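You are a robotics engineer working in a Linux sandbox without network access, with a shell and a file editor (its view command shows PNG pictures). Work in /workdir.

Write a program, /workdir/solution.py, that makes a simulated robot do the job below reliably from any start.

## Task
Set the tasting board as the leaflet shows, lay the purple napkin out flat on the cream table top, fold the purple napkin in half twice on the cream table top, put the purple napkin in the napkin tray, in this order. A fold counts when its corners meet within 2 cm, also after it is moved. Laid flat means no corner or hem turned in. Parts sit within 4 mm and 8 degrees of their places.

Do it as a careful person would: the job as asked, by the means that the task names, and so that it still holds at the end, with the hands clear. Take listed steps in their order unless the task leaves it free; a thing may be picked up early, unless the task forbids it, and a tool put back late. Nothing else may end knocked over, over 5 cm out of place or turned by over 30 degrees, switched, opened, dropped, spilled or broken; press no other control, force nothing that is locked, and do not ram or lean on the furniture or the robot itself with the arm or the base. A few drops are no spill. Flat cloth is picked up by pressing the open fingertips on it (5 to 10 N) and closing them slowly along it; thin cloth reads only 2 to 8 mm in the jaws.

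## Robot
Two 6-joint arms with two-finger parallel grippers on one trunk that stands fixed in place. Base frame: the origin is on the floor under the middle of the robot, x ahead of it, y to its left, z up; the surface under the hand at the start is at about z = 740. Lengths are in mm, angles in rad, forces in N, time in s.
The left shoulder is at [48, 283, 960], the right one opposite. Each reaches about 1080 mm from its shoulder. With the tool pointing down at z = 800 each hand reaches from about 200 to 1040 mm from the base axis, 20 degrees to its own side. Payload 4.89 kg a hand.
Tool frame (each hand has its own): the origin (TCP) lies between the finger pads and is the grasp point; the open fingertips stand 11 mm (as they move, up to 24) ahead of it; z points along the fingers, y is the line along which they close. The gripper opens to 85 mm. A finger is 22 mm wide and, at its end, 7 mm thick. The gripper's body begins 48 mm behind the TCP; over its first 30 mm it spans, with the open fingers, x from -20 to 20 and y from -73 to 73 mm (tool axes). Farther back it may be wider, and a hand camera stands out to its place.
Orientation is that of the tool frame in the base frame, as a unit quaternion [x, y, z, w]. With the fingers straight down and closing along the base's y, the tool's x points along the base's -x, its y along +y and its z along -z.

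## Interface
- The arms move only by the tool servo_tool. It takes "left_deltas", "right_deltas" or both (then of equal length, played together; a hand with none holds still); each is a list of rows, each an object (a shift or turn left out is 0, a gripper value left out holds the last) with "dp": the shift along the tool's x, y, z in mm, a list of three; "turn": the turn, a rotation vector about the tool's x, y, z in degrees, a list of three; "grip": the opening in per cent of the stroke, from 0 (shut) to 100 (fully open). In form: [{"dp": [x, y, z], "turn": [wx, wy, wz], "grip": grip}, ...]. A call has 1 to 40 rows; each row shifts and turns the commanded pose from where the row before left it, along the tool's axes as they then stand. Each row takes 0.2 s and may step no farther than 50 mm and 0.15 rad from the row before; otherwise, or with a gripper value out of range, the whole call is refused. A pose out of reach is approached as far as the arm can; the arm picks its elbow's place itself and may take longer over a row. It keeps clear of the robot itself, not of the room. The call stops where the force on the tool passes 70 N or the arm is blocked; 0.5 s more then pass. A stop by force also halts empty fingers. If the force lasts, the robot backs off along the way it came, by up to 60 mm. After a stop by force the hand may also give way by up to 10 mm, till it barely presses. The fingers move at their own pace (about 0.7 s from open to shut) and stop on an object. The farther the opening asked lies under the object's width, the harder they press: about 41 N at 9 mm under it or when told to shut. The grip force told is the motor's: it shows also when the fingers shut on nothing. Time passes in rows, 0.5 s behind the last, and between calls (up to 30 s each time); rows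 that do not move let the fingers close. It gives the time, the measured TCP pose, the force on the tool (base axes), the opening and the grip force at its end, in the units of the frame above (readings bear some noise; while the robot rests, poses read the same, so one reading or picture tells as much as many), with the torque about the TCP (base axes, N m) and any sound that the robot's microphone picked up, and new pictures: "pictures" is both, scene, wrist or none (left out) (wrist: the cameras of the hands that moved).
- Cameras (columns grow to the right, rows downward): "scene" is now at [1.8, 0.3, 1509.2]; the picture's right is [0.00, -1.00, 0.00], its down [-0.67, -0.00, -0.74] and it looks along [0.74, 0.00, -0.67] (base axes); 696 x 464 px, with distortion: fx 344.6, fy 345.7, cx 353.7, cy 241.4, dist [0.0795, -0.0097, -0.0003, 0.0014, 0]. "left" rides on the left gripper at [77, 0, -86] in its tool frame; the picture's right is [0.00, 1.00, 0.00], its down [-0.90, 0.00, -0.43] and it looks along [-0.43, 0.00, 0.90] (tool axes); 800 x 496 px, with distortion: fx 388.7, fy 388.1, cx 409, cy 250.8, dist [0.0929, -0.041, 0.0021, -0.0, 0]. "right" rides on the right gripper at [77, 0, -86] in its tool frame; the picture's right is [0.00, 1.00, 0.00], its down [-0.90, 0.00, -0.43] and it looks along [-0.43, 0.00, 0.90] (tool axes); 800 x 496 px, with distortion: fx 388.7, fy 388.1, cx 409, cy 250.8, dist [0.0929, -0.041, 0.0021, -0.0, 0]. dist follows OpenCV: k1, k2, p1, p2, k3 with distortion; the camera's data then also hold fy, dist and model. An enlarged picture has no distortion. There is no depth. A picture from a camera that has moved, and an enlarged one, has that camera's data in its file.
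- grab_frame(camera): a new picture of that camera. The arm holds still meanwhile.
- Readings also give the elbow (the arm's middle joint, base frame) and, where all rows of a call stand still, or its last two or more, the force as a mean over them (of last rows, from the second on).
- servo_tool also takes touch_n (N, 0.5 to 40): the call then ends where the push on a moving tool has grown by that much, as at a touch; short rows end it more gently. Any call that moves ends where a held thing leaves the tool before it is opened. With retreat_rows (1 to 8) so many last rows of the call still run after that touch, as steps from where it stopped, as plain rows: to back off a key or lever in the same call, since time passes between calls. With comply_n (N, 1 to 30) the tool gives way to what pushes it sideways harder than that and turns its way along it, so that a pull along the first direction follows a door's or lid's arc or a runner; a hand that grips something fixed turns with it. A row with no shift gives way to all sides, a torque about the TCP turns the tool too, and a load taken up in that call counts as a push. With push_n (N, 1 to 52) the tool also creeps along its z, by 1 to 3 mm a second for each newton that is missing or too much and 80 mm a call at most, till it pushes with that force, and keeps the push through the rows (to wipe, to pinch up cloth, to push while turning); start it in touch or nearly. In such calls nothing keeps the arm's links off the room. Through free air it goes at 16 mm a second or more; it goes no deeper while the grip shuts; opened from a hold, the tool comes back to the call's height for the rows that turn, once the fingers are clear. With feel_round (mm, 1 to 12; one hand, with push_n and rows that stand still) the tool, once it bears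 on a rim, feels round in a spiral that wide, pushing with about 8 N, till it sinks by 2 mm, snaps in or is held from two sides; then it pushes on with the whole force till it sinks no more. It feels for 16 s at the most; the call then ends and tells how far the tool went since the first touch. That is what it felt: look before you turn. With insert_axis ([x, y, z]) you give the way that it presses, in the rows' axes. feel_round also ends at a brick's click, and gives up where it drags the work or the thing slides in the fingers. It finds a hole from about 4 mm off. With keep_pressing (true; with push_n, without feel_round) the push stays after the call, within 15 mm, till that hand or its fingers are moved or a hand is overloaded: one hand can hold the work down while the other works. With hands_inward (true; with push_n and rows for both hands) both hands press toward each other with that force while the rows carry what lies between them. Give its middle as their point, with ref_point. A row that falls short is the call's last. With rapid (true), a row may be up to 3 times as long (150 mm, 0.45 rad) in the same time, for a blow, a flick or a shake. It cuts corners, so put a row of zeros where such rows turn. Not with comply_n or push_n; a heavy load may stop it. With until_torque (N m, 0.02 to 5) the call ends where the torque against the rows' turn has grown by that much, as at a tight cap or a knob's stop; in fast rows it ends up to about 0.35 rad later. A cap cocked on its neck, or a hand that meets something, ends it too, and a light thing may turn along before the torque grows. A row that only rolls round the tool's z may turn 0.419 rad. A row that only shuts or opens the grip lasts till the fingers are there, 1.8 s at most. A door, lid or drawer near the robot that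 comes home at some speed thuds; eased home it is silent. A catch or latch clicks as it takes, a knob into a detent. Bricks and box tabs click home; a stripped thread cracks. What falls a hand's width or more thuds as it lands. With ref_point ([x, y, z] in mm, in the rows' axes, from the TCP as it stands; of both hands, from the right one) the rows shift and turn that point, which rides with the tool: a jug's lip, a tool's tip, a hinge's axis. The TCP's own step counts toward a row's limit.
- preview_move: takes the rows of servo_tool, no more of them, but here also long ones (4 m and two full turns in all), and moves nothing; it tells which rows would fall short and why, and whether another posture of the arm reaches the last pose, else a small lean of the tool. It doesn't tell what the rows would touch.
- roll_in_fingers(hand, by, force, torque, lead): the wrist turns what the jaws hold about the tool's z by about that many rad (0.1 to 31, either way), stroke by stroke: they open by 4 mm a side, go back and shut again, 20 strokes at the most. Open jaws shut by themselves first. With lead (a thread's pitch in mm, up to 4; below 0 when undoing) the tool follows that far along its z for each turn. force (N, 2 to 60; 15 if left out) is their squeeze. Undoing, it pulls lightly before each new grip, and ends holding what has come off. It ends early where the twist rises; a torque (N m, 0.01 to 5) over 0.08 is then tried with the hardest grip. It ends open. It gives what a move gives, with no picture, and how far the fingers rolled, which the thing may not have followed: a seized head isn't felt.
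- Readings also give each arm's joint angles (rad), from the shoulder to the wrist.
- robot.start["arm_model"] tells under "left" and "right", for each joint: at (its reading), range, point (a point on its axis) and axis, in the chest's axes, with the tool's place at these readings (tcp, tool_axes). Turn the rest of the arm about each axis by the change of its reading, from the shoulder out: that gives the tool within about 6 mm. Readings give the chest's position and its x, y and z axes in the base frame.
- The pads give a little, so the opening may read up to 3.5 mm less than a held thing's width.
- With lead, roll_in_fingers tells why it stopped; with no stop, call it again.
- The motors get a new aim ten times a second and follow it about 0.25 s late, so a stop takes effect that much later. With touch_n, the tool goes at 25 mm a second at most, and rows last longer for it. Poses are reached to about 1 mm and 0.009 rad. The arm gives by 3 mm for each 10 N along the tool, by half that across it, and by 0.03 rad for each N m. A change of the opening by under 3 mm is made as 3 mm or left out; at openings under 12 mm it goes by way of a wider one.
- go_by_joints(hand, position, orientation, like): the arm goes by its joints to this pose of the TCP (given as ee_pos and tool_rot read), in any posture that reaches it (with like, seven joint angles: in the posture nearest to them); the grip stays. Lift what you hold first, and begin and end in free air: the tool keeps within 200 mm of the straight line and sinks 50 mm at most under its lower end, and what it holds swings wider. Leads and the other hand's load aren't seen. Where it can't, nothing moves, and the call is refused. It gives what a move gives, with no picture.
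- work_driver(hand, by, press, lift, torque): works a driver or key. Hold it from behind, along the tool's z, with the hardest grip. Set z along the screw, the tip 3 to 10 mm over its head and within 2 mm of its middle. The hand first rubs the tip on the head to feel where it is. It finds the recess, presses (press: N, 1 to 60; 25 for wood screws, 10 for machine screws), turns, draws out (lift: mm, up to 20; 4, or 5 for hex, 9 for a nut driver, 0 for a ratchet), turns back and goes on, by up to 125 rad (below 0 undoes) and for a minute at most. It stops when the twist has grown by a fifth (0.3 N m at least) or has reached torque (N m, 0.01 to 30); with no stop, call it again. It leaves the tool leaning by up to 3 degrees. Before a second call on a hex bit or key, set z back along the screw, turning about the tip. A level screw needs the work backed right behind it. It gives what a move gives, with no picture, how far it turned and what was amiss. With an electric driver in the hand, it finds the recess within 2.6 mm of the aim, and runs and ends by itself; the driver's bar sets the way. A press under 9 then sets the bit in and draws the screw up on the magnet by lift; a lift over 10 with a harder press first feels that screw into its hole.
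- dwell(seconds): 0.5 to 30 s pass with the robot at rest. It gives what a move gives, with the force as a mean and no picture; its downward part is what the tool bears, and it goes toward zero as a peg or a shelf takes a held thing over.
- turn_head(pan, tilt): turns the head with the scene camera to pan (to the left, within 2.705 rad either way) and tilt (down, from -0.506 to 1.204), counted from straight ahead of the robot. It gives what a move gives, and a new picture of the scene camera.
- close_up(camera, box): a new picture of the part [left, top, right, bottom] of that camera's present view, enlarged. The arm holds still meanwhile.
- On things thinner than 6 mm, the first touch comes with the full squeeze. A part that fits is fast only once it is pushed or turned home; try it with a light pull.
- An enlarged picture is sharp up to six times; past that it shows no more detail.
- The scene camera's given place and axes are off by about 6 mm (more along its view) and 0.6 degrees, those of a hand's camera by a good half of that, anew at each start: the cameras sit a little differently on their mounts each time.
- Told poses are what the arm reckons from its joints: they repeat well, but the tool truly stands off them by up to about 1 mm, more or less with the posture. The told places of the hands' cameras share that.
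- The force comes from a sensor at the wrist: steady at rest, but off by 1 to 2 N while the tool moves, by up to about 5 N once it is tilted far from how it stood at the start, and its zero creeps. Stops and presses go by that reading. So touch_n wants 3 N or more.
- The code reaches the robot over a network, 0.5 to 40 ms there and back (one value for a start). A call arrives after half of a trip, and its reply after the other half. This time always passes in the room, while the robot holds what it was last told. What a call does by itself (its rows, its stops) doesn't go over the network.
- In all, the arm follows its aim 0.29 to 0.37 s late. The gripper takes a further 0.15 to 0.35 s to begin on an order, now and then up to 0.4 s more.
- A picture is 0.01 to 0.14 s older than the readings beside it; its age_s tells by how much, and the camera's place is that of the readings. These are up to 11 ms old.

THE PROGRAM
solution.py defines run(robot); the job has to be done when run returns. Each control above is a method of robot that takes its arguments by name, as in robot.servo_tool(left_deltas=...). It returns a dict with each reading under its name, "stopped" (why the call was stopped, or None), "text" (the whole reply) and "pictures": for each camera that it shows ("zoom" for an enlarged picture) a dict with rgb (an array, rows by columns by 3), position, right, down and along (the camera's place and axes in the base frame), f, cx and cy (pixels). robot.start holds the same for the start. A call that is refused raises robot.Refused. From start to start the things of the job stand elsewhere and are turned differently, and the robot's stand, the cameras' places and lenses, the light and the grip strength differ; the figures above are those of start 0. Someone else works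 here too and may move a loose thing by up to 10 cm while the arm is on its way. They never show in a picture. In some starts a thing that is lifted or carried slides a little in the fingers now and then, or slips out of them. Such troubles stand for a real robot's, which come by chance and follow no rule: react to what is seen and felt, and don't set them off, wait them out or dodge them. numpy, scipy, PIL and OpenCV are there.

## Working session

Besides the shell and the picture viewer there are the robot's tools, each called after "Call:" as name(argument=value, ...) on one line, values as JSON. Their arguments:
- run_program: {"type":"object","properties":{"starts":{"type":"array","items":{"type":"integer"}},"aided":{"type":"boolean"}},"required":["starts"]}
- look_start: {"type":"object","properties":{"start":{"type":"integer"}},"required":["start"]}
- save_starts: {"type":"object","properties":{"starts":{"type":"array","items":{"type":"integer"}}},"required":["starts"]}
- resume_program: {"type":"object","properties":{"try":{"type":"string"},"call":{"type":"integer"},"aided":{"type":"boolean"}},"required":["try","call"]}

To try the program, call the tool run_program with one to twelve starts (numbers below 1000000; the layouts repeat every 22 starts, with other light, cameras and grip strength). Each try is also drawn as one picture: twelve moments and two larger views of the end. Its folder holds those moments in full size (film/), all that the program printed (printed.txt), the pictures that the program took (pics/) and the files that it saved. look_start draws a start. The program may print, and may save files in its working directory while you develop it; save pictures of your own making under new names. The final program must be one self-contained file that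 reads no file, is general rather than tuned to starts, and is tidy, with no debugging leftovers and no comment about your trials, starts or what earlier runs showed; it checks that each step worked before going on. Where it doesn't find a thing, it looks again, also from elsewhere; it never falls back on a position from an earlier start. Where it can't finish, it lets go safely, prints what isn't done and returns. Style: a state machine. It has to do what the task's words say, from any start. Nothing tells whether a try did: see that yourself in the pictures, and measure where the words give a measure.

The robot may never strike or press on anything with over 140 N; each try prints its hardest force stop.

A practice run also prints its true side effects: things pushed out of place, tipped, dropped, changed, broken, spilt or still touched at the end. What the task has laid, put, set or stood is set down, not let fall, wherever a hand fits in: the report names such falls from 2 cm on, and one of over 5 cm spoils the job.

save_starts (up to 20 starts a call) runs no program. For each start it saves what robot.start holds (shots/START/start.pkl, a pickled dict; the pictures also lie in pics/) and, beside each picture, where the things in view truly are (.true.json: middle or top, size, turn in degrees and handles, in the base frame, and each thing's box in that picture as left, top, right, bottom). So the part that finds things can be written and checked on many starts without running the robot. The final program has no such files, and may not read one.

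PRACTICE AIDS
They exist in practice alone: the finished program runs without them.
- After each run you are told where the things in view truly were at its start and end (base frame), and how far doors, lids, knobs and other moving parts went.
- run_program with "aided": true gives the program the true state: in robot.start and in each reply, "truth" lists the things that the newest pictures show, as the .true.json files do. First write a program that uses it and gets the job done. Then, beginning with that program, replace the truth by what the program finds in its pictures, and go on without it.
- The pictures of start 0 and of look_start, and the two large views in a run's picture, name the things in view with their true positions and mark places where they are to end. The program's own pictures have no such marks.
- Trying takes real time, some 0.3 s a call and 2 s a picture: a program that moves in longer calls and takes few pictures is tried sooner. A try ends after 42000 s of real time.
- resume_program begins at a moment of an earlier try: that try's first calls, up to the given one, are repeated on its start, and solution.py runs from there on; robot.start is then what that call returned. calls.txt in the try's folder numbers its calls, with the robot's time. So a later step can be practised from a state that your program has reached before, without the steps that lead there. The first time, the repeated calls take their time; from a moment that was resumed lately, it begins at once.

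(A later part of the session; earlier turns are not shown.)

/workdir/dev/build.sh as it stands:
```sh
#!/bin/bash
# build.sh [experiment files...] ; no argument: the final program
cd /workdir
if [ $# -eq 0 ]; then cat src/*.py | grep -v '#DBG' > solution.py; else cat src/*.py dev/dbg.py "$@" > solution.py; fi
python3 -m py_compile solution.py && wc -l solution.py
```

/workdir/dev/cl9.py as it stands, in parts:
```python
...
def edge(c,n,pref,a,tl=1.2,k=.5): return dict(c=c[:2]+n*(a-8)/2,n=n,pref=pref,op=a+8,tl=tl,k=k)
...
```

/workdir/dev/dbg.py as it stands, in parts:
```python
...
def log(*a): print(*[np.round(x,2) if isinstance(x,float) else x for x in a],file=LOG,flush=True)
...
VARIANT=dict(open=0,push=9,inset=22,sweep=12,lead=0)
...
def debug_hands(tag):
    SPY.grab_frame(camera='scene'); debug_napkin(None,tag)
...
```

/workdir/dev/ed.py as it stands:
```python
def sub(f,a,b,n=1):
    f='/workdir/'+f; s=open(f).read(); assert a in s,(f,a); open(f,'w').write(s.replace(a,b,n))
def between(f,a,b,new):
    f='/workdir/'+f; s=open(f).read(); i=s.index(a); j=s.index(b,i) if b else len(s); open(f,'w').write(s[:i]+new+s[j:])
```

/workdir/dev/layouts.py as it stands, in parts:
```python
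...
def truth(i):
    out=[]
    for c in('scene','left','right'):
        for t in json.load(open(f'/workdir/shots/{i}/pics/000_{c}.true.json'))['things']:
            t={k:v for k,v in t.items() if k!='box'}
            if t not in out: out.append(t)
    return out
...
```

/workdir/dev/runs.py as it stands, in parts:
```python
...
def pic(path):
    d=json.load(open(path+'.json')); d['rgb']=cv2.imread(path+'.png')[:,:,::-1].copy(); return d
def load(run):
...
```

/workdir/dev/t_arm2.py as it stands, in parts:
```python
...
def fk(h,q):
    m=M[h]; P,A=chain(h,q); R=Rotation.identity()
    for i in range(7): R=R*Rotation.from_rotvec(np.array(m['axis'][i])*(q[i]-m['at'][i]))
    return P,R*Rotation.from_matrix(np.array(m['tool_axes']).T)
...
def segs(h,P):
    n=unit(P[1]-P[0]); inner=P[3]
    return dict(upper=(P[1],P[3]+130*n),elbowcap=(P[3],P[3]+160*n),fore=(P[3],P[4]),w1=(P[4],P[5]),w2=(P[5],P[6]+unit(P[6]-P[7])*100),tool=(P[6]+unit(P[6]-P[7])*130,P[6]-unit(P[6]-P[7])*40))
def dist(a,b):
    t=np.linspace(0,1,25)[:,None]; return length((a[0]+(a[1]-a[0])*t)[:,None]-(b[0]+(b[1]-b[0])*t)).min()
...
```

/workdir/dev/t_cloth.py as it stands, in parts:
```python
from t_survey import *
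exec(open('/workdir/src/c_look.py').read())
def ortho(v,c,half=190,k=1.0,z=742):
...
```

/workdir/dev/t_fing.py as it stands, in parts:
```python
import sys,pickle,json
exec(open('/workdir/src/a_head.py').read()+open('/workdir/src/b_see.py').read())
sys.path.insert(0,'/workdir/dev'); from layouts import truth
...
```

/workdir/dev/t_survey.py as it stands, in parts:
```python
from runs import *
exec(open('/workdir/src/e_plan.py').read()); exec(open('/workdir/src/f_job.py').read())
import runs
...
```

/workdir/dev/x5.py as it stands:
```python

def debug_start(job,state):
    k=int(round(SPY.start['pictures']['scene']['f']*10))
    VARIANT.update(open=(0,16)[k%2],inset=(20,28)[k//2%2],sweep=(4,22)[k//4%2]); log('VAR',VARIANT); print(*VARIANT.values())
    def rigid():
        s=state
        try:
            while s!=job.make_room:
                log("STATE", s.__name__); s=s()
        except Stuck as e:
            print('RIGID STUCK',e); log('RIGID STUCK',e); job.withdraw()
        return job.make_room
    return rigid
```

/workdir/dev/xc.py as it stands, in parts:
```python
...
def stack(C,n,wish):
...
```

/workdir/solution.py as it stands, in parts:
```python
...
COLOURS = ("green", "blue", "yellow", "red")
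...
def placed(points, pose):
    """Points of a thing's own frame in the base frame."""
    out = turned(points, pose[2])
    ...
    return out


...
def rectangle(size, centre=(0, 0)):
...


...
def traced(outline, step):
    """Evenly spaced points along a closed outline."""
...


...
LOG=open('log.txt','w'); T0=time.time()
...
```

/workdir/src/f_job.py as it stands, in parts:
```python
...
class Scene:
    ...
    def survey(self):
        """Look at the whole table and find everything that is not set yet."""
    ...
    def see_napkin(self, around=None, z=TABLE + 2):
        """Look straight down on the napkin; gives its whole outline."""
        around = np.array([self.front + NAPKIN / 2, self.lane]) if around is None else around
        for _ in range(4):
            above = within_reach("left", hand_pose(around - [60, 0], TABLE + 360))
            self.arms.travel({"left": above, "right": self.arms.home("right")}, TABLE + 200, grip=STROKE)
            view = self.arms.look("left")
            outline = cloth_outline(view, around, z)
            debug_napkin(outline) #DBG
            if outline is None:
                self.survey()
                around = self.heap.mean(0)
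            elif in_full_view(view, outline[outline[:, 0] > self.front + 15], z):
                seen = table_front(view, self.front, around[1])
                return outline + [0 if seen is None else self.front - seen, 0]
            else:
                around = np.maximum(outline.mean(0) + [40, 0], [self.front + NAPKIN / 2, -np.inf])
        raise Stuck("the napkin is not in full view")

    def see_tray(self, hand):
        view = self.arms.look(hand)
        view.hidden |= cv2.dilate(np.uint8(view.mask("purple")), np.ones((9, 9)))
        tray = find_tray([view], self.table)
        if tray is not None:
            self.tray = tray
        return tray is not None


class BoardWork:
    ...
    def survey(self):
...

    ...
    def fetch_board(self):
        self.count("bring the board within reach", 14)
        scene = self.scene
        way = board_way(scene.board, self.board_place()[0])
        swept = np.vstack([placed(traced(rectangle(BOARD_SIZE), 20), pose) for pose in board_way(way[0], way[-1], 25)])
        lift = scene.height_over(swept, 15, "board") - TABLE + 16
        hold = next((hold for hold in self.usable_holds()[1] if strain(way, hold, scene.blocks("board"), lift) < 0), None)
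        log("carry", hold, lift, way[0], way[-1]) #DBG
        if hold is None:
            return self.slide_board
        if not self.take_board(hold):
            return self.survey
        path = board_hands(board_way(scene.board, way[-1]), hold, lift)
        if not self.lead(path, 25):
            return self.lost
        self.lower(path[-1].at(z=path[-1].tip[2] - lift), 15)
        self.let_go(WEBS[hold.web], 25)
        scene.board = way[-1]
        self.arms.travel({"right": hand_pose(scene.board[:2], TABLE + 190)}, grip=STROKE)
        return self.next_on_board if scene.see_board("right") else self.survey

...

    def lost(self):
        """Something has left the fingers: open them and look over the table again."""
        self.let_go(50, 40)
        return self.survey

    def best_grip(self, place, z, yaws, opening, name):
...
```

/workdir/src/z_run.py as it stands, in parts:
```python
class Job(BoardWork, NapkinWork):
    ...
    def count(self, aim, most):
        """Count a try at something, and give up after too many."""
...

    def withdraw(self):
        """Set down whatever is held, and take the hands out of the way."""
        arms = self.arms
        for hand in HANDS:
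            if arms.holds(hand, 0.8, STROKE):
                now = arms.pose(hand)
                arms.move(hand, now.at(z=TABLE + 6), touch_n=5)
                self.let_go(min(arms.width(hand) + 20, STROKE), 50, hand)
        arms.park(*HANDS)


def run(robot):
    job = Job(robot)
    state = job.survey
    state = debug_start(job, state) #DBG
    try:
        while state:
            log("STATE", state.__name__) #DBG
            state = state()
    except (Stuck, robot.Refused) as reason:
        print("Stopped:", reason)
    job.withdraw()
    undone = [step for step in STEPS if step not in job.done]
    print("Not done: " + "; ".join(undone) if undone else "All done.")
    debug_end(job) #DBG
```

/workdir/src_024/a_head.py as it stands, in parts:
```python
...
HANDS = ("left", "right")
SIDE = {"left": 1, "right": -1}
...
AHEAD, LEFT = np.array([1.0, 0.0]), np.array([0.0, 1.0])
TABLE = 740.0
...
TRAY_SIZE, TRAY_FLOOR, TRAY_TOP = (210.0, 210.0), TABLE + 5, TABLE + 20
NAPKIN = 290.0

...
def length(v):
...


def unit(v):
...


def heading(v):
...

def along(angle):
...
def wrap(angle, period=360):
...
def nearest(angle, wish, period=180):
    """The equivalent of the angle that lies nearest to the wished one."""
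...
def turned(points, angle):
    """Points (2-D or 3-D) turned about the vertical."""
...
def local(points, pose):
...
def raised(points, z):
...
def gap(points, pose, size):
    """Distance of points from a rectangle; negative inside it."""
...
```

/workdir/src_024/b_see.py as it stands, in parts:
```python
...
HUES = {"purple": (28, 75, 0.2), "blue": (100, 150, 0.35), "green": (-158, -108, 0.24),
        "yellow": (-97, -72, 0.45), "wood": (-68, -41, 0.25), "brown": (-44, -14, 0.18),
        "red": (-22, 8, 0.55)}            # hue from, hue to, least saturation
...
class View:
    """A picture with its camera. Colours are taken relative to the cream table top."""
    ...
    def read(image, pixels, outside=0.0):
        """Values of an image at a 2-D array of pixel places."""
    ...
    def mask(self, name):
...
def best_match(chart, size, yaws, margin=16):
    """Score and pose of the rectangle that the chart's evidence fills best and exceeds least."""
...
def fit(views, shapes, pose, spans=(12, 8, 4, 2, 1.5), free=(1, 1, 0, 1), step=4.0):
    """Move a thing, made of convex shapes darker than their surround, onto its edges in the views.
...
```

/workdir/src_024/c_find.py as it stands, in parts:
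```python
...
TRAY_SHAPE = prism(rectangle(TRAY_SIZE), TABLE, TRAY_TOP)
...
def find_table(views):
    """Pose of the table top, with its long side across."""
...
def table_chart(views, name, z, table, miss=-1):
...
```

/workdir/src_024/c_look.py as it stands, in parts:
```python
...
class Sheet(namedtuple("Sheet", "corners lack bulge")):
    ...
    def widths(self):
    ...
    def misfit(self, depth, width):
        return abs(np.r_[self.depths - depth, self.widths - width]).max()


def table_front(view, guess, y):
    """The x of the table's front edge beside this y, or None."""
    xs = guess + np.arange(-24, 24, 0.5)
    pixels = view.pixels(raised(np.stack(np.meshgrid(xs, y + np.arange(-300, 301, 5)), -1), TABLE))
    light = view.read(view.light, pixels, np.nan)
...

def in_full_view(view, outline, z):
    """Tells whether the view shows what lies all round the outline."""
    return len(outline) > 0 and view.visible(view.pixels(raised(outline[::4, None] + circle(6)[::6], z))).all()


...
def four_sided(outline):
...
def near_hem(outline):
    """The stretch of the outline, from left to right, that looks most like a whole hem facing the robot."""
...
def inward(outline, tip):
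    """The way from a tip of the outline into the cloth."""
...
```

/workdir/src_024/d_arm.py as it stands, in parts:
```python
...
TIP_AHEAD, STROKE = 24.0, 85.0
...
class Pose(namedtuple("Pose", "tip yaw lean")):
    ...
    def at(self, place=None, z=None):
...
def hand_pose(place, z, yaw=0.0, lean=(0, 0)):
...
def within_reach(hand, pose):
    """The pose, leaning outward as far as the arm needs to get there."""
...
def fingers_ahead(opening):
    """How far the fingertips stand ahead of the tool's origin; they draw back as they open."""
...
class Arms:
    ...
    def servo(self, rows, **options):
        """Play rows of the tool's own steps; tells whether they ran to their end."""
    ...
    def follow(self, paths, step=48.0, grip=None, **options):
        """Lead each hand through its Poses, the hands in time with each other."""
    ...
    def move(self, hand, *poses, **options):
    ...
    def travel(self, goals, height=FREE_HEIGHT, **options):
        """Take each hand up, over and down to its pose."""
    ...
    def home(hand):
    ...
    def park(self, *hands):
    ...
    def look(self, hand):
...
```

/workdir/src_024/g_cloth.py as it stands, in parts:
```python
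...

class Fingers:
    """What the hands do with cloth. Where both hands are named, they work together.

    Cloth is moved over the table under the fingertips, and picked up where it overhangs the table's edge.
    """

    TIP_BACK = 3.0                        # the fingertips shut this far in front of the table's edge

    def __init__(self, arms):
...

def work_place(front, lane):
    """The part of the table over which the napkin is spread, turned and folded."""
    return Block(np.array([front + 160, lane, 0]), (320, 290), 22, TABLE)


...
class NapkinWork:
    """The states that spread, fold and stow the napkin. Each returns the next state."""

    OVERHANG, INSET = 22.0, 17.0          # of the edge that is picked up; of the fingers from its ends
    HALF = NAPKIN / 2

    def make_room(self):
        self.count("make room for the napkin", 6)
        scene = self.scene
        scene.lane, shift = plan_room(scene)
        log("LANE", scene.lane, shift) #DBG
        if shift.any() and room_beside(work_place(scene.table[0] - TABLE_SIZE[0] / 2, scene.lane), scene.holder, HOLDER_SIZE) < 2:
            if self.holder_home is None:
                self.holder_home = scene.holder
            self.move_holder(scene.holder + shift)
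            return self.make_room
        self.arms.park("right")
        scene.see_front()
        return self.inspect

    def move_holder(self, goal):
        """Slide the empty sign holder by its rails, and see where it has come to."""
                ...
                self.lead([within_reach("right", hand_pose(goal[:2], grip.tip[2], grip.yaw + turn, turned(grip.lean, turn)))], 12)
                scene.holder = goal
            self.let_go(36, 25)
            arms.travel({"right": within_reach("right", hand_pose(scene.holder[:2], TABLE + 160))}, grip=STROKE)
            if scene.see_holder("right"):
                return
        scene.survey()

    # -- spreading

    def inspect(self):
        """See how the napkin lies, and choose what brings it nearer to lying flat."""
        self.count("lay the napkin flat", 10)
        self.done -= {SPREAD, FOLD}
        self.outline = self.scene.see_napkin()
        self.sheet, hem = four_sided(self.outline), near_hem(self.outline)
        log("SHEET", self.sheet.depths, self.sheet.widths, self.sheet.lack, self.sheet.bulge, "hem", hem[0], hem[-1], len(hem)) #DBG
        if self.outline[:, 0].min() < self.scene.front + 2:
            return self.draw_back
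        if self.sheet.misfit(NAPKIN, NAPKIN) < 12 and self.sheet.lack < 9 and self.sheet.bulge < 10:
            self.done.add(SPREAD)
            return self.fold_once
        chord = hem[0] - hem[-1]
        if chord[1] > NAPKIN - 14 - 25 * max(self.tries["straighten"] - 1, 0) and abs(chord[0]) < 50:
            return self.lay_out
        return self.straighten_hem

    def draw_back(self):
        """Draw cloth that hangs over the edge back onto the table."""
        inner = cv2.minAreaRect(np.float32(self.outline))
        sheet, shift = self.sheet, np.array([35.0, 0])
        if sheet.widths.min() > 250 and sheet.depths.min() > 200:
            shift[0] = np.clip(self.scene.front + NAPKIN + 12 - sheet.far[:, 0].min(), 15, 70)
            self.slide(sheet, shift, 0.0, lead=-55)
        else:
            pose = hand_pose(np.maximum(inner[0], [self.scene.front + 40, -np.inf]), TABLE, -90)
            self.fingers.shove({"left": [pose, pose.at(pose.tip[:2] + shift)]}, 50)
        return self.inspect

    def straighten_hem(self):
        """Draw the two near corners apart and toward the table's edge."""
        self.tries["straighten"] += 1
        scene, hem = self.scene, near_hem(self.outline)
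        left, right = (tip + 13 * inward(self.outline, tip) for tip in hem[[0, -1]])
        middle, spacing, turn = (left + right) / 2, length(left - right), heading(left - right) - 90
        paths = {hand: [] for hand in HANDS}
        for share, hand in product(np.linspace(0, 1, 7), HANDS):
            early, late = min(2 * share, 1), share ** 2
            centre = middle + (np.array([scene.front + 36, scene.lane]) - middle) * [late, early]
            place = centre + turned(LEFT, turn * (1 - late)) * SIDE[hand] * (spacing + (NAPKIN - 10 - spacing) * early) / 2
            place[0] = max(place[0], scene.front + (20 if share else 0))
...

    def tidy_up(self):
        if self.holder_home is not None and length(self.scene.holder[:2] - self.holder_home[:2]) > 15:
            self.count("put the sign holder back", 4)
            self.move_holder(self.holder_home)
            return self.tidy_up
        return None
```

```bash
cd /workdir/dev; grep -n '"brown"' ../src/*.py; cat > t_tray.py <<'E'
from runs import *
HUES['brown']=(-46,15,0.1)
v=View(pic('/workdir/runs/024_start94/pics/408_left'))
table=np.array([860,-100,0.])
v.hidden |= cv2.dilate(np.uint8(v.mask("purple")), np.ones((9, 9)))
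score,pose=best_match(table_chart([v],"brown",TRAY_TOP-8,table),TRAY_SIZE,range(0,90,4)); print(score,pose,fit([v],[TRAY_SHAPE],pose))
for run in sorted(glob.glob('/workdir/runs/024_*')):
    L=load(os.path.basename(run)); R=[r for r in L if r['cam']=='left'][:4]
    V=[View(pic(r['file'])) for r in R]; W=[View(pic(r['file'])) for r in [r for r in L if r['cam']=='right'][:4]]
    tb=find_table(V+W); out=[]
    for vs in [V+W]+[[x] for x in V]+[W[:2]]:
        score,pose=best_match(table_chart(vs,"brown",TRAY_TOP-8,tb),TRAY_SIZE,range(0,90,4)); f=fit(vs,[TRAY_SHAPE],pose); out.append((round(float(score),2),round(float(f.support),2),np.int32(f.pose[:2]).tolist()))
    print(run[-8:],*out)
E
python3 t_tray.py
```

```text
../src/b_see.py:6:        "yellow": (-97, -72, 0.45), "wood": (-68, -41, 0.25), "brown": (-44, -14, 0.18),
../src/b_see.py:89:        return found & (self.peak < 0.62) if name == "brown" else found
../src/c_find.py:91:    score, pose = best_match(table_chart(views, "brown", TRAY_TOP - 8, table), TRAY_SIZE, range(0, 90, 4))
1.0710382 [768. 260.   0.] Fit(pose=array([765.6, 264.2,   1.8]), support=np.float64(0.6142131979695431), count=np.int64(197))
4_start0 (1.42, 0.94, [737, 372]) (1.41, 0.5, [736, 372]) (1.47, 0.7, [737, 367]) (1.2, 0.74, [737, 371]) (1.02, 0.69, [738, 375]) (0.13, 0.16, [711, -767])
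start142 (1.47, 0.91, [786, 439]) (1.28, 0.55, [786, 439]) (1.48, 0.45, [786, 440]) (1.47, 0.48, [785, 439]) (1.12, 0.76, [784, 440]) (0.13, 0.15, [690, -679])
start168 (1.44, 0.87, [861, 332]) (0.81, 0.56, [862, 332]) (1.28, 0.52, [861, 332]) (1.49, 0.46, [861, 332]) (1.44, 0.69, [861, 333]) (0.13, 0.37, [683, -779])
start191 (1.46, 0.87, [887, 338]) (0.99, 0.73, [884, 338]) (1.19, 0.57, [887, 337]) (1.47, 0.45, [887, 338]) (1.45, 0.5, [887, 339]) (0.17, 0.67, [1191, -110])
start221 (1.44, 0.64, [891, 362]) (0.85, 0.57, [891, 362]) (1.22, 0.67, [889, 361]) (1.48, 0.47, [893, 365]) (1.34, 0.55, [893, 362]) (0.14, 0.06, [962, -775])
_start24 (1.42, 0.81, [819, 452]) (0.95, 0.96, [822, 455]) (1.44, 0.86, [819, 451]) (1.49, 0.53, [816, 453]) (1.12, 0.84, [820, 456]) (0.13, 0.23, [694, -676])
start271 (1.44, 0.51, [839, 339]) (0.95, 0.75, [834, 340]) (1.3, 0.53, [838, 338]) (1.45, 0.45, [839, 339]) (1.44, 0.46, [841, 336]) (0.14, 0.0, [954, -756])
_start31 (1.43, 0.87, [893, 285]) (1.32, 0.51, [893, 285]) (0.86, 0.53, [894, 284]) (1.41, 0.5, [893, 284]) (1.4, 0.58, [892, 285]) (0.13, 0.37, [682, -779])
_start41 (1.38, 0.56, [745, 335]) (1.23, 0.53, [747, 330]) (1.35, 0.57, [748, 339]) (1.14, 0.69, [741, 343]) (1.1, 0.67, [742, 334]) (0.14, 0.01, [939, -752])
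_start47 (1.46, 0.94, [848, 325]) (1.32, 0.54, [850, 326]) (1.24, 0.51, [851, 325]) (1.49, 0.46, [850, 325]) (1.49, 0.6, [848, 325]) (0.14, 0.01, [938, -756])
_start70 (1.46, 0.89, [826, 237]) (1.32, 0.53, [827, 237]) (1.15, 0.67, [826, 240]) (1.45, 0.45, [825, 239]) (1.47, 0.46, [826, 234]) (0.14, 0.23, [796, -865])
_start94 (1.43, 0.97, [771, 261]) (1.45, 0.71, [771, 262]) (1.37, 0.97, [772, 259]) (1.37, 0.72, [769, 261]) (1.24, 0.7, [770, 263]) (0.33, 1.0, [762, 261])
```

```bash
cd /workdir/dev; cat > e26.py <<'E'
from ed import *
sub('src/b_see.py','"brown": (-44, -14, 0.18)','"brown": (-46, 15, 0.1)')
sub('src/c_look.py','''        return abs(np.r_[self.depths - depth, self.widths - width]).max()
''','''        return abs(np.r_[self.depths - depth, self.widths - width]).max()

    def folded_to(self, depth, width):
        """Tells whether the outline is that of a fold of this size whose corners meet."""
        shares = np.r_[self.depths / depth, self.widths / width]
        return shares.min() > 0.87 and shares.max() < 1.085 and self.lack < 25
''')
sub('src/c_look.py','''def in_full_view(''','''def far_edge(view, tip, side):
    """The x at which the cloth on the table ends ahead of a fingertip that rests on it, or None."""
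    xs, ys = tip[0] + np.arange(-15, 100, 0.5), tip[1] + side * np.arange(-70, 12, 2)
    pixels = view.pixels(raised(np.stack(np.meshgrid(xs, ys), -1), TABLE + 1))
    purple, visible = view.read(view.mask("purple"), pixels) > 0.5, view.visible(pixels)
    lasts = np.where(purple, np.arange(len(xs)), -1)[:, :-6].max(1)
    clear = (lasts > 0) & visible[np.arange(len(ys)), lasts + 6]
    log("FAR", clear.sum(), (xs[lasts] - tip[0])[clear][::4]) #DBG
    return np.median(xs[lasts[clear]]) if clear.sum() >= 5 else None


def in_full_view(''')
sub('src/a_head.py','NAPKIN = 290.0','NAPKIN, HALF_NAPKIN = 290.0, 145.0')

# rigid
sub('src/f_job.py','''        if not self.lead(path, 25):
            return self.lost''','''        if not (self.lead(path[:1], 8) and self.lead(path, 25)):
            return self.lost''')
sub('src/f_job.py','''    def lost(self):
        """Something has left the fingers: open them and look over the table again."""
        self.let_go(50, 40)
        return self.survey
''','''    def set_down(self, hand):
        """Lower whatever the hand still holds until it touches, and let go."""
        arms = self.arms
        if arms.holds(hand, 0.8, STROKE):
            arms.move(hand, arms.pose(hand).at(z=TABLE + 6), touch_n=5)
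        self.let_go(np.clip(arms.width(hand) + 20, 50, STROKE), 40, hand)

    def lost(self):
        """Something has left its place in the fingers: free them and look over the table again."""
        self.set_down("right")
        return self.survey
''')
between('src/z_run.py','        arms = self.arms\n        for hand in HANDS:','\n\ndef run(','''        for hand in HANDS:
            if self.arms.holds(hand, 0.8, STROKE):
                self.set_down(hand)
        self.arms.park(*HANDS)
''')
sub('src/f_job.py','''        for _ in range(4):
            above = within_reach("left", hand_pose(around - [60, 0], TABLE + 360))
            self.arms.travel({"left": above, "right": self.arms.home("right")}, TABLE + 200, grip=STROKE)
''','''        self.arms.park("right")
        for _ in range(4):
            above = within_reach("left", hand_pose(around - [60, 0], TABLE + 360))
            self.arms.travel({"left": above}, TABLE + 200, grip=STROKE)
''')
sub('src/f_job.py','''    def see_tray(self, hand):
        view = self.arms.look(hand)
''','''    def see_drag(self, hand, expected):
        """How far the far edge of the cloth under a hand lies beyond the expected x."""
        seen = far_edge(self.arms.look(hand), self.arms.pose(hand).tip, SIDE[hand])
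        return 0.0 if seen is None else seen - expected

    def see_tray(self, hand):
        view = self.arms.look(hand)
''')

between('src/g_cloth.py','class Fingers:','def work_place(','''def kept_apart(paths):
    """The paths of upright hands, spread sideways wherever the two wrists would meet."""
    if len(paths) < 2:
        return paths
    ahead, aside, _ = np.array([left.tip - right.tip for left, right in zip(paths["left"], paths["right"])]).T
    lacks = np.maximum(np.sqrt(118 ** 2 - np.clip(abs(ahead) - 100, 0, 118) ** 2) - aside, 0)
    return {hand: [pose.at(pose.tip[:2] + SIDE[hand] * lack / 2 * LEFT) for pose, lack in zip(paths[hand], lacks)]
            for hand in HANDS}


class Fingers:
    """What the hands do with cloth. Where both hands are named, they work together.

    Cloth is moved over the table under the fingertips, and picked up where it overhangs the table's edge.
    """

    PUSH = 9.0                            # N
    TIP_BACK = 3.0                        # the fingertips shut this far in front of the table's edge
    ARC = ((0.05, 0.2), (0.25, 0.8), (0.47, 1.0), (0.62, 0.84), (0.74, 0.62), (0.88, 0.3), (0.97, 0.1), (1.0, 0.0))

    def __init__(self, arms):
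        self.arms = arms
        self.splay = 0.0                  # turns hands that point ahead toward each other, which keeps the elbows apart

    def shove(self, paths, opening):
        """Press the fingertips on the cloth at the first pose of each path and slide it through the others."""
        arms, paths = self.arms, kept_apart(paths)
        hovers = {hand: path[0].at(z=path[0].tip[2] + 10 - TIP_AHEAD + fingers_ahead(opening)) for hand, path in paths.items()}
        arms.travel({hand: pose.at(z=pose.tip[2] + 30) for hand, pose in hovers.items()}, grip=opening)
        arms.follow({hand: [pose] for hand, pose in hovers.items()}, step=12)
        arms.servo({hand: [{}] * 4 for hand in paths}, push_n=self.PUSH)
        arms.sunk = dict.fromkeys(HANDS, 0.0)
        arms.follow({hand: [pose.at(z=arms.pose(hand).tip[2]) for pose in path[1:] + path[-1:]]
                     for hand, path in paths.items()}, step=12, push_n=self.PUSH)
        self.rise(paths)

    def rise(self, hands):
        """Lift the hands off the cloth; a stop as the cloth leaves the fingertips is no reason to stay."""
        for _ in range(3):
            poses = {hand: self.arms.pose(hand) for hand in hands}
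            if self.arms.follow({hand: [pose.at(z=pose.tip[2] + up) for up in (12, 60)] for hand, pose in poses.items()}, step=20):
                return

    def pointing(self, hand, place, z, lean):
        """A hand whose fingers lean ahead by so much and close across a hem that runs sideways."""
        turn = -SIDE[hand] * self.splay * np.clip(lean / 50, 0, 1)
        return hand_pose(place, z, turn - 90 * SIDE[hand], lean * along(turn))

    def scoop(self, front, ys, top):
        """Take the overhanging cloth between a finger that rises from below and one that stays at the height top."""
        if len(ys) > 1:
            self.splay = np.clip((300 - ys["left"] + ys["right"] - 0.6 * abs(ys["left"] + ys["right"])) / 12, 0, 12)
        else:
            self.splay = 0.0

        def pose(hand, x, z, opening):
            lean = 65 - max(SIDE[hand] * ys[hand] - 240, 0) / 10 - 0.3 * max(-16 - x, 0)
            ahead, up = along(lean) * opening / 2
            place = np.array([front + x - 11 * along(self.splay)[1], ys[hand]]) + ahead * along(-SIDE[hand] * self.splay)
            return self.pointing(hand, place, TABLE + z + up, lean)

        def go(way, opening, step):
            return self.arms.follow({hand: [pose(hand, x, z, opening) for x, z in way] for hand in ys}, step, opening)

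        wide, narrow, x = top - TABLE + 32, max(top - TABLE + 4, 14), -self.TIP_BACK
        self.arms.travel({hand: pose(hand, -10, 110, wide) for hand in ys}, grip=wide)
        if not (go([(-52, 30), (-48, -27), (-16, -32)], wide, 35) and go([(x - 1, -32)], wide, 6)):
            return False
        for z, share in ((-20, 0.3), (-10, 0.7), (-1, 1.0)):
            go([(x - 1, z)], wide + (narrow - wide) * share, 5)
        go([(x, 4)] * 5, 0, 5)
        for _ in range(2):
            if max(self.arms.width(hand) for hand in ys) > 8:
                self.arms.servo({hand: [{"grip": 0}] for hand in ys})
        return self.holding(ys)

    def holding(self, hands):
        return all(0.8 < self.arms.width(hand) < 18 for hand in hands)

    def lead(self, paths, step):
        """Move the held cloth; tells whether every hand still has it."""
        paths = {hand: [within_reach(hand, pose) for pose in path] for hand, path in paths.items()}
        return self.arms.follow(paths, step) and self.holding(paths)

    def arcs(self, starts, ends, z, peak):
        """The ways of the two hands that fold cloth over; they rise by the share peak of their length."""
        return {hand: [self.pointing(hand, start + (end - start) * share, z + (end - start)[0] * peak * height,
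                                     65 - 80 * min(share / 0.74, 1)) for share, height in self.ARC]
                for hand, start, end in zip(HANDS, starts, ends)}

    def let_go(self, hands, way, sweep):
        """Open the fingers and draw them off the cloth's edge, which they brush out along the way."""
        poses = {hand: self.arms.pose(hand) for hand in hands}

        def drawn(steps):
            return {hand: [within_reach(hand, pose.at(pose.tip[:2] + way * ahead, pose.tip[2] + up)) for ahead, up in steps]
                    for hand, pose in poses.items()}

        self.arms.follow(drawn([(8, 2)] * 4), grip=max(22, *(self.arms.width(hand) + 12 for hand in hands)))
        self.arms.follow(drawn([(8 + sweep, 3), (22 + sweep, 30), (22 + sweep, 75)]), step=10)


''')
sub('src/g_cloth.py','''    OVERHANG, INSET = 22.0, 17.0          # of the edge that is picked up; of the fingers from its ends
    HALF = NAPKIN / 2

''','')
between('src/g_cloth.py','    # -- spreading','    def tidy_up(','''    def inspect(self):
        """See how the napkin lies, and choose what brings it on."""
        self.count("fold the napkin" if SPREAD in self.done else "lay the napkin flat", 18)
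        scene = self.scene
        self.done.discard(FOLD)
        self.outline = scene.see_napkin()
        sheet = self.sheet = four_sided(self.outline)
        log("SHEET", sheet.depths, sheet.widths, sheet.lack, sheet.bulge, "area", cv2.contourArea(np.float32(self.outline)) / NAPKIN ** 2) #DBG
        if self.outline[:, 0].min() < scene.front + 2:
            return self.draw_back
        flaw = max(sheet.misfit(NAPKIN, NAPKIN) - 3, sheet.lack, sheet.bulge - 1)
        if flaw < 9 + 3 * np.clip(self.tries["lay-outs"] - 2, 0, 3):
            self.done.add(SPREAD)
            return self.fold_once
        if SPREAD in self.done:
            if gap(sheet.centre, scene.tray, TRAY_SIZE) < 0:
                return self.check_tray
            if sheet.folded_to(HALF_NAPKIN, NAPKIN):
                return self.turn_strip
            if sheet.folded_to(NAPKIN, HALF_NAPKIN):
                return self.fold_again
            if sheet.folded_to(HALF_NAPKIN, HALF_NAPKIN):
                self.done.add(FOLD)
                return self.stow
        return self.spread

    def put_down(self):
        """A hand has missed or lost the cloth: lay what is still held on the table and look again."""
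        arms, scene, fingers = self.arms, self.scene, self.fingers
        tips = {hand: arms.pose(hand).tip for hand in HANDS}
        low = [hand for hand in HANDS if tips[hand][2] < TABLE + 20]
        holders = [hand for hand in HANDS if fingers.holding([hand])]
        if low:
            fingers.let_go(low, AHEAD if tips[low[0]][0] > scene.front + 20 else -AHEAD, 12)
        elif holders:
            arms.park(*(hand for hand in HANDS if hand not in holders))
            aside = scene.lane - np.mean([tips[hand][1] for hand in holders])
            fingers.lead({hand: [fingers.pointing(hand, (scene.front + x, tips[hand][1] + aside), z, 0)
                                 for x, z in ((150, max(tips[hand][2], TABLE + 150)), (300, TABLE + 10))]
                          for hand in holders}, 18)
            fingers.let_go(holders, AHEAD, 6)
        return self.inspect

    # -- moving the napkin over the table

    def slide(self, shift, turn=0.0):
        """Move the napkin as a whole: turn it about its middle and shift it."""
        sheet, quarter_turn = self.sheet, abs(turn) > 45
        depth, width = (sheet.depths.mean(), sheet.widths.mean())[::-1 if quarter_turn else 1]
        if width > 220:
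            lead = 55 * np.sign(shift[0]) * (depth > 220 and not quarter_turn)
            holds = {hand: (lead * AHEAD + turned(SIDE[hand] * 95 * LEFT, -turn / 2), -90 * SIDE[hand] - turn / 2) for hand in HANDS}
        elif depth > 220:
            stagger = np.array([105 if sheet.centre[1] + shift[1] > 0 else -105, 25])
            holds = {hand: (turned(SIDE[hand] * stagger + 10 * AHEAD, -turn), -turn) for hand in HANDS}
        else:
            holds = {"left": (np.zeros(2), -turn)}
        paths = {hand: [] for hand in holds}
        for share, (hand, (offset, yaw)) in product(np.linspace(0, 1, int(abs(turn) / 10) + 2), holds.items()):
            place = sheet.centre + shift * share ** (3 if quarter_turn else 1) + turned(offset, turn * share)
            paths[hand].append(hand_pose((max(place[0], self.scene.front + 18), place[1]), TABLE, yaw + turn * share))
        self.fingers.shove(paths, 70 if min(depth, width) > 220 or len(holds) == 1 else 60)

    def draw_back(self):
        """Draw cloth that hangs over the edge back onto the table."""
        if max(self.sheet.lack, self.sheet.bulge) < 25:
            self.slide(35 * AHEAD)
        else:
            middle = self.outline.mean(0)
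            pose = hand_pose((max(middle[0], self.scene.front + 45), middle[1]), TABLE, -90)
            self.fingers.shove({"left": [pose, pose.at(pose.tip[:2] + 45 * AHEAD)]}, 50)
        return self.inspect

    def bring_to_edge(self, overhang, y):
        """Slide the napkin until its near side overhangs the table's edge at y; tells whether it got there unspoilt."""
        scene, depths, width = self.scene, self.sheet.depths, self.sheet.widths.mean()
        for _ in range(5):
            sheet = self.sheet
            turn = 90 - heading(sheet.near[0] - sheet.near[1])
            shift = np.array([scene.front - overhang, y]) - sheet.centre - turned(sheet.near.mean(0) - sheet.centre, turn)
            log("EDGE", shift, turn) #DBG
            if abs(sheet.near[:, 0] - scene.front + overhang).max() < 4 and abs(shift[1]) < 15:
                return True
            self.slide(shift + 2 * unit(shift), turn)
            seen = four_sided(scene.see_napkin())
            if abs(seen.widths[0] - width) > 20 or abs(seen.depths - depths).max() > 45:
                return False
            near = seen.far + unit(seen.near - seen.far) * depths[:, None]
            self.sheet = seen._replace(corners=np.array([seen.far[0], *near, seen.far[1]]))
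        return False

    # -- spreading

    def spread(self):
        """A near hem that lies straight can be lifted. One that stays short has a side turned in."""
        hem, tugs = near_hem(self.outline), self.tries["tugs"]
        chord = hem[0] - hem[-1]
        log("HEM", hem[0], hem[-1], len(hem)) #DBG
        if chord[1] > NAPKIN - 14 - 25 * max(tugs - 1, 0) and abs(chord[0]) < 50:
            self.tries["tugs"] = 0
            return self.lay_out
        self.tries["tugs"] += 1
        if tugs == 1 and self.tries["lay-outs"] and cv2.contourArea(np.float32(self.outline)) > 0.6 * NAPKIN ** 2:
            return self.turn_sheet
        return self.straighten_hem

    def turn_sheet(self):
        """Turn another hem toward the table's edge."""
        self.slide(np.array([self.scene.front + HALF_NAPKIN + 20, self.scene.lane]) - self.sheet.centre, 90.0)
        return self.inspect

    def straighten_hem(self):
        """Draw the two near corners apart and toward the table's edge."""
        scene, hem = self.scene, near_hem(self.outline)
        left, right = (tip + 13 * inward(self.outline, tip) for tip in hem[[0, -1]])
        middle, spacing, turn = (left + right) / 2, length(left - right), wrap(heading(left - right) - 90)
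        paths = {hand: [] for hand in HANDS}
        for share, hand in product(np.linspace(0, 1, 7), HANDS):
            early, late = min(2 * share, 1), share ** 2
            centre = middle + (np.array([scene.front + 36, scene.lane]) - middle) * [late, early]
            place = centre + turned(LEFT, turn * (1 - late)) * SIDE[hand] * (spacing + (NAPKIN - 10 - spacing) * early) / 2
            place[0] = max(place[0], scene.front + (20 if share else 0))
            paths[hand].append(hand_pose(place, TABLE, np.clip(turn * (1 - late), -60, 60) - 90 * SIDE[hand]))
        self.fingers.shove(paths, 16)
        return self.inspect

    def lay_out(self):
        """Lift the napkin by its near hem and draw it over the table's edge until it lies spread."""
        scene, fingers, hem = self.scene, self.fingers, near_hem(self.outline)
        overhang, inset = 22, 22
        half = np.clip(length(hem[0] - hem[-1]) / 2 - inset, 66, HALF_NAPKIN - inset)
        spots, ys = {"left": hem[inset], "right": hem[-inset]}, {hand: scene.lane + SIDE[hand] * half for hand in HANDS}
        fingers.shove({hand: [hand_pose(place + [48, -8 * SIDE[hand]], TABLE, -90 * SIDE[hand])
                              for place in (spots[hand], np.array([scene.front - overhang - 2, ys[hand]]))]
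                       for hand in HANDS}, 16)
        held = fingers.scoop(scene.front, ys, TABLE + 8)
        debug_hands("scooped") #DBG
        if not held:
            return self.put_down
        end = NAPKIN + 12 - overhang + fingers.TIP_BACK
        lift = ((-3, 40, 60), (0, 170, 30), (-15, 325, 0), (-45, 325, 0), (-45, 140, 0))
        draw = ((30, 60, -10), (end - 40, 22, -10), (end, 6, -10))
        for way, step in ((lift, 30), (draw, 18)):
            if not fingers.lead({hand: [fingers.pointing(hand, (scene.front + x, ys[hand]), TABLE + z, lean) for x, z, lean in way]
                                 for hand in HANDS}, step):
                return self.put_down
        debug_hands("lay") #DBG
        fingers.let_go(HANDS, AHEAD, 6)
        self.tries["lay-outs"] += 1
        return self.inspect

    # -- folding

    def fold(self, layers, y):
        """Lay the near side onto the far side, again if that has dragged the lower layer along."""
        scene, fingers = self.scene, self.fingers
        if not self.bring_to_edge(VARIANT["overhang"], y):
            return self.inspect
        near, far = self.sheet.near, self.sheet.far
        ys = {hand: near[:, 1].mean() + SIDE[hand] * max(self.sheet.widths[1] / 2 - 17, 58) for hand in HANDS}
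        held = fingers.scoop(scene.front, ys, TABLE + 2 + 4 * layers)
        debug_hands("scooped") #DBG
        if not held:
            return self.put_down
        starts = np.array([self.arms.pose(hand).tip[:2] for hand in HANDS])
        ends = far + (starts - near) * [-1, 1] - 3 * AHEAD
        dragged, arcs = np.zeros((2, 2)), None
        for peak in VARIANT["peak"] + np.array([0, 0.025, 0.05]):
            last, arcs = arcs, fingers.arcs(starts + dragged, ends + dragged, TABLE + 5 + 4 * layers, peak)
            if not fingers.lead({hand: last[hand][-2:2:-1] + arcs[hand][2:] for hand in HANDS} if last else arcs, 16):
                return self.put_down
            debug_hands("over") #DBG
            drags = np.array([scene.see_drag(hand, x) for hand, x in zip(HANDS, (far + dragged)[:, 0])])
            log("DRAG", drags, "far", (far + dragged)[:, 0], "depth", (starts - near)[:, 0]) #DBG
            if abs(drags).max() < 9:
                break
            dragged[:, 0] += drags
        fingers.let_go(HANDS, AHEAD, 0)
        return self.inspect

    def fold_once(self):
        return self.fold(1, self.scene.lane)

    def strip_place(self):
        """The y at which the strip is folded: aside from the robot's middle, so that the arms have room."""
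        lane = self.scene.lane
        return np.clip(100 if lane > 0 else -100, lane - 70, lane + 70)

    def turn_strip(self):
        """Turn the once folded napkin so that a short side faces the table's edge."""
        sheet, goal = self.sheet, np.array([self.scene.front + HALF_NAPKIN + 18, self.strip_place()])
        self.slide(goal - sheet.centre, (0 if goal[1] > 0 else 180) - heading(sheet.near[0] - sheet.near[1]))
        return self.inspect

    def fold_again(self):
        return self.fold(2, self.strip_place())

    # -- into the tray

    def stow(self):
        """Carry the folded napkin by its last crease and lay it in the tray."""
        self.count("put the napkin in the tray", 5)
        arms, scene, fingers = self.arms, self.scene, self.fingers
        if not self.bring_to_edge(28, self.strip_place()):
            return self.inspect
        if not fingers.scoop(scene.front, {"left": self.sheet.near[:, 1].mean()}, TABLE + 25):
            return self.put_down

        def over_tray(ahead, z, lean, aside=0.0):
            way = nearest(scene.tray[2], 180, 90)
            return hand_pose(scene.tray[:2] + turned((ahead, aside), way), TRAY_FLOOR + z, way - 270, -lean * along(way))

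        start = arms.pose("left").tip[:2]
        lift = [fingers.pointing("left", start + x * AHEAD, TABLE + z, lean) for x, z, lean in ((25, 50, 55), (90, 160, 20), (100, 200, 10))]
        if not fingers.lead({"left": lift}, 18):
            return self.put_down
        for ahead, aside in ((0, 0), (60, 90), (60, -90)):
            if not fingers.lead({"left": [over_tray(ahead, 230, 10, aside)]}, 18):
                return self.put_down
            if scene.see_tray("left"):
                break
        else:
            self.put_down()
            scene.survey()
            return self.inspect
        log("TRAY", scene.tray) #DBG
        way = ((-160, 185, 10), (-160, 120, 15), (-95, 55, 25), (-12, 30, 30), (38, 9, 30))
        if not fingers.lead({"left": [over_tray(*step) for step in way]}, 14):
            return self.put_down
        debug_hands("in tray") #DBG
        fingers.let_go(["left"], along(nearest(scene.tray[2], 180, 90)), 8)
        return self.check_tray

    def check_tray(self):
        """See that the napkin lies folded within the tray's rim."""
        self.count("lay the napkin within the tray", 6)
        scene = self.scene
        outline = scene.see_napkin(scene.tray[:2], TRAY_FLOOR + 5)
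        sheet = four_sided(outline)
        scene.see_tray("left")
        log("STOWED", sheet.depths, sheet.widths, sheet.lack, sheet.bulge, local(sheet.centre, scene.tray), gap(outline, scene.tray, TRAY_SIZE).max()) #DBG
        if gap(sheet.centre, scene.tray, TRAY_SIZE) > 0:
            return self.inspect
        if gap(outline, scene.tray, TRAY_SIZE).max() > -2:
            pose = hand_pose(sheet.centre, TRAY_FLOOR + 3, nearest(scene.tray[2], 0, 90))
            self.fingers.shove({"left": [within_reach("left", pose), within_reach("left", pose.at(scene.tray[:2]))]}, 60)
            return self.check_tray
        self.done.add(STOW)
        if sheet.folded_to(HALF_NAPKIN, HALF_NAPKIN):
            self.done.add(FOLD)
        else:
            self.done.discard(FOLD)
        return self.tidy_up

''')
E
python3 e26.py && sed -i 's/^VARIANT=.*/VARIANT=dict(overhang=20,peak=0.485)/' dbg.py && cd .. && dev/build.sh dev/x5.py
```

```text
1972 solution.py
```

```bash
cd /workdir/dev; cat t_arm.py | head -30; python3 - <<'E'
from ed import *
sub('src/g_cloth.py','''        self.slide(np.array([self.scene.front + HALF_NAPKIN + 20, self.scene.lane]) - self.sheet.centre, 90.0)
''','''        goal = np.array([self.scene.front + HALF_NAPKIN + 20, self.scene.lane])
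        self.slide(goal - self.sheet.centre, -90.0 if goal[1] > 1 else 90.0)
''')
sub('src/g_cloth.py','shift[1] > 0 else -105','shift[1] > 1 else -105')
E
```

```text
import pickle,numpy as np
from scipy.spatial.transform import Rotation
np.set_printoptions(precision=0,suppress=True,linewidth=200)
S=pickle.load(open('/workdir/shots/0/start.pkl','rb')); M=S['arm_model']
def chain(h,q):
    m=M[h]; P=np.array(m['point']+[m['tcp']],float); A=np.array(m['axis'],float)
    for i in range(7):
        R=Rotation.from_rotvec(A[i]*(q[i]-m['at'][i])); c=P[i].copy()
        P[i+1:]=R.apply(P[i+1:]-c)+c
        if i<6: A[i+1:]=R.apply(A[i+1:])
    return P+[0,0,960],A
if __name__=='__main__':
  for run,n in(('47',266),('24',292),('24',300),('47',281),('142',None)):
    R=pickle.load(open(f'/workdir/runs/024_start{run}/rec.pkl','rb'))
    r=[r for r in R if r['n']==n][0] if n else R[-1]
    print(run,n)
    for h in('left','right'):
        P,A=chain(h,r[h+'_joint angles']); print(h,np.round(np.degrees(r[h+'_joint angles'])),*P)
```

```bash
cd /workdir/dev; cat > mock.py <<'E'
"""dry run: kinematic robot, synthetic sights; python3 mock.py tail lane [ik]"""
import sys,pickle,os
sys.path.insert(0,'/workdir/dev')
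import t_arm2 as A2
os.chdir('/tmp'); exec(open('/workdir/solution.py').read())
from runs import load,pic
import layouts
LANE=int(sys.argv[2]) if sys.argv[2:] else 0; IK=len(sys.argv)>3
STATE=['']; WORST={}
_log=log
def log(*a):
    if a[0]=='STATE': STATE[0]=a[1]
    _log(*a)
Q={h:np.array(A2.M[h]['at'],float) for h in HANDS}; G={}
def check(L,hands):
    w=WORST.setdefault(STATE[0],dict(wrist=999,elbow=999,limit=999,cost=0))
    for h in hands:
        R=Rotation.from_quat(L[h+'_tool_rot'])
        def f(x):
            P,r=A2.fk(h,np.insert(x,2,0)); return np.r_[P[-1]-L[h+'_ee_pos'],200*(r*R.inv()).as_rotvec()]
        r=A2.least_squares(f,np.delete(Q[h],2),max_nfev=8); Q[h]=np.insert(r.x,2,0); G[h]=A2.segs(h,A2.fk(h,Q[h])[0])
        rg=np.array(A2.M[h]['range']); m=np.degrees(np.minimum(Q[h]-rg[:,0],rg[:,1]-Q[h])); m[2]=999
        if m.min()<w['limit']: w['limit']=round(m.min()); w['joint']=(h,int(m.argmin()))
        w['cost']=max(w['cost'],round(r.cost))
    if len(G)==2:
        for ka,a in G['left'].items():
            for kb,b in G['right'].items():
                k='elbow' if ka in('upper','elbowcap') or kb in('upper','elbowcap') else 'wrist'; w[k]=min(w[k],round(A2.dist(a,b)))
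class Robot:
    class Refused(Exception): pass
    def __init__(s):
        s.start=pickle.load(open('/workdir/shots/17/start.pkl','rb')); s.L=dict(s.start); s.t=0; s.worst=-99
    def servo_tool(s,**k):
        L=s.L=dict(s.L,stopped=None,text='',pictures={}); hs=[h for h in HANDS if h+'_deltas' in k]
        for i in range(len(k[hs[0]+'_deltas'])):
            for h in hs:
                r=k[h+'_deltas'][i]
                R=Rotation.from_quat(L[h+'_tool_rot']); dp=np.array(r.get('dp',[0,0,0.])); tn=np.radians(r.get('turn',[0,0,0.]))
                assert length(dp)<=50 and length(tn)<=.15,(dp,tn)
                L[h+'_ee_pos']=np.array(L[h+'_ee_pos'])+R.apply(dp); L[h+'_tool_rot']=(R*Rotation.from_rotvec(tn)).as_quat()
                if 'grip' in r:
                    assert 0<=r['grip']<=100; L[h+'_grip_width']=max(r['grip']*.85,HOLD[0]); L[h+'_grasp_force']=30*(r['grip']*.85<HOLD[0])
                    if abs(r['grip']*.85-41.5)<.1: L[h+'_grip_width']=47; L[h+'_grasp_force']=20
                assert 1<=len(k[h+'_deltas'])<=40
            if IK: check(L,hs if len(G)==2 else HANDS)
        s.t+=.5+.2*max(len(k.get(h+'_deltas',[])) for h in HANDS); L['time_s']=s.t
        if 'pictures' in k: L['pictures']=s.start['pictures']
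        return L
    def grab_frame(s,camera): return dict(s.L,pictures=s.start['pictures'])
HOLD=[5]
T=layouts.truth(4); P=lambda n:[np.r_[t['centre'][:2],t['yaw']].astype(float) for t in T if t['name']==n and 'centre' in t]
def rectout(c,s,yaw=0): return traced(placed(rectangle(s),np.r_[c,yaw]),1)
def sights(job):
    s=job.scene; l=lambda:s.lane; y=job.strip_place
    o=traced(np.array([[830,l()+60],[680,l()+110],[640,l()],[690,l()-90],[820,l()-50.]]),1); yield o
    yield traced(np.array([[780,l()+60],[597,l()+143],[597,l()-143],[780,l()-50.]]),1)
    yield rectout((730,l()),(290,240)); yield rectout((730,l()),(290,240)); yield rectout((730,l()),(240,290))
    yield rectout((700,l()),(290,290)); yield rectout((730,l()),(290,290),2); yield rectout((697,l()),(286,290))
    yield rectout((765,l()),(145,290)); yield rectout((733,y()),(290,145),3); yield rectout((695,y()),(290,145)); yield rectout((765,y()),(145,145)); yield rectout((615,y()),(145,145))
    yield rectout(s.tray[:2]+[30,0],(145,145),s.tray[2]); yield rectout(s.tray[:2],(145,145),s.tray[2])
def debug_start(job,state):
    s=job.scene; s.table=np.array([860,-100,0.]); s.tray=P('napkin tray')[0]; s.holder=P('sign holder')[0]; s.board=np.array([642,-600,-90.]); s.heap=rectout((780,-30),(150,150))
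    s.cups={c:np.array([700.+60*i,-330]) for i,c in enumerate(COLOURS)}; s.signs={c:np.r_[placed((60*i-90,0),s.holder),s.holder[2]] for i,c in enumerate(COLOURS)}
    job.orders=[COLOURS,COLOURS]; g=sights(job)
    for n in 'see_board see_sign see_cup see_tray survey'.split(): setattr(s,n,lambda *a:True)
    s.missing_parts=lambda:([],[]); globals()['way_to_slot']=lambda *a:np.array([8.,8])
    def sh(h): HOLD[0]=16; return True
    def sf(): s.front=570.; HOLD[0]=2; s.lane=LANE
    d=iter([20,15,0,0,0,0,0,0]); s.see_drag=lambda *a:next(d)
    s.see_holder=sh; s.see_front=sf; s.see_napkin=lambda *a:(job.arms.park('right'),job.arms.travel({'left':hand_pose((655,s.lane),1100)},940,grip=85),next(g))[2]
    return job.make_room if IK else job.next_on_board
def debug_hands(t): pass
r=Robot(); run(r); print(r.t); LOG.close(); os.system("grep -v '^ #' /tmp/log.txt | cut -c1-150 | uniq | tail -%s"%(sys.argv[1] if sys.argv[1:] else 50))
for k,v in WORST.items(): print(LANE,k,v)
E
cd ..; dev/build.sh dev/x5.py; cd dev; python3 mock.py 70 0
```

```text
1973 solution.py
CUP short -4.0
STATE next_on_board
STATE set_cup
CUP short -4.0
STATE next_on_board
STATE set_cup
CUP short -4.0
STATE next_on_board
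STATE set_cup
CUP short -4.0
STATE next_on_board
STATE check_board
STATE make_room
LANE -70 [ 60. -10.   0.]
STATE make_room
LANE -70 [0. 0. 0.]
STATE inspect
SHEET [158.1 186.8] [110.5 117. ] 0.0 72.8 area 0.31
STATE spread
HEM [680. 110.] [690. -90.] 222
STATE straighten_hem
STATE inspect
SHEET [200.9 205.3] [110. 286.] 0.0 1.0 area 0.43
STATE spread
HEM [597. 143.] [ 597. -143.] 288
STATE lay_out
STATE inspect
SHEET [290. 290.] [240. 240.] 0.0 0.91 area 0.83
STATE spread
HEM [585. 120.] [ 585. -120.] 242
STATE straighten_hem
STATE inspect
SHEET [290. 290.] [240. 240.] 0.0 0.91 area 0.83
STATE spread
HEM [585. 120.] [ 585. -120.] 242
STATE turn_sheet
STATE inspect
SHEET [240. 240.] [290. 290.] 0.0 0.91 area 0.83
STATE spread
HEM [610. 145.] [ 610. -145.] 292
STATE lay_out
STATE inspect
SHEET [290. 290.] [290. 290.] 0.0 0.9 area 1.0
STATE draw_back
STATE inspect
SHEET [290. 290.] [290. 290.] 0.0 1.0 area 1.0
STATE fold_once
EDGE [-35.  -0.] -2.0
EDGE [-0. -0.] -0.0
DRAG [20 15] far [840. 840.] depth [16.3 16.3]
DRAG [0 0] far [860. 855.] depth [16.3 16.3]
STATE inspect
SHEET [145. 145.] [290. 290.] 0.0 0.99 area 0.5
STATE turn_strip
STATE inspect
SHEET [290. 290.] [145. 145.] 0.0 0.99 area 0.5
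STATE fold_again
EDGE [-38.   0.] -3.0
EDGE [-0.  0.] 0.0
DRAG [0 0] far [840. 840.] depth [15.4 15.4]
STATE inspect
SHEET [145. 145.] [145. 145.] 0.0 0.99 area 0.25
STATE stow
EDGE [-150.5    0. ] 0.0
EDGE [-0.5  0. ] 0.0
TRAY [828. 239. -73.]
STATE check_tray
STOWED [145. 145.] [145. 145.] 0.0 0.99 [ 8.8 28.7] -3.81
STATE tidy_up
END 2.61
All done.
525.5999999999999
```

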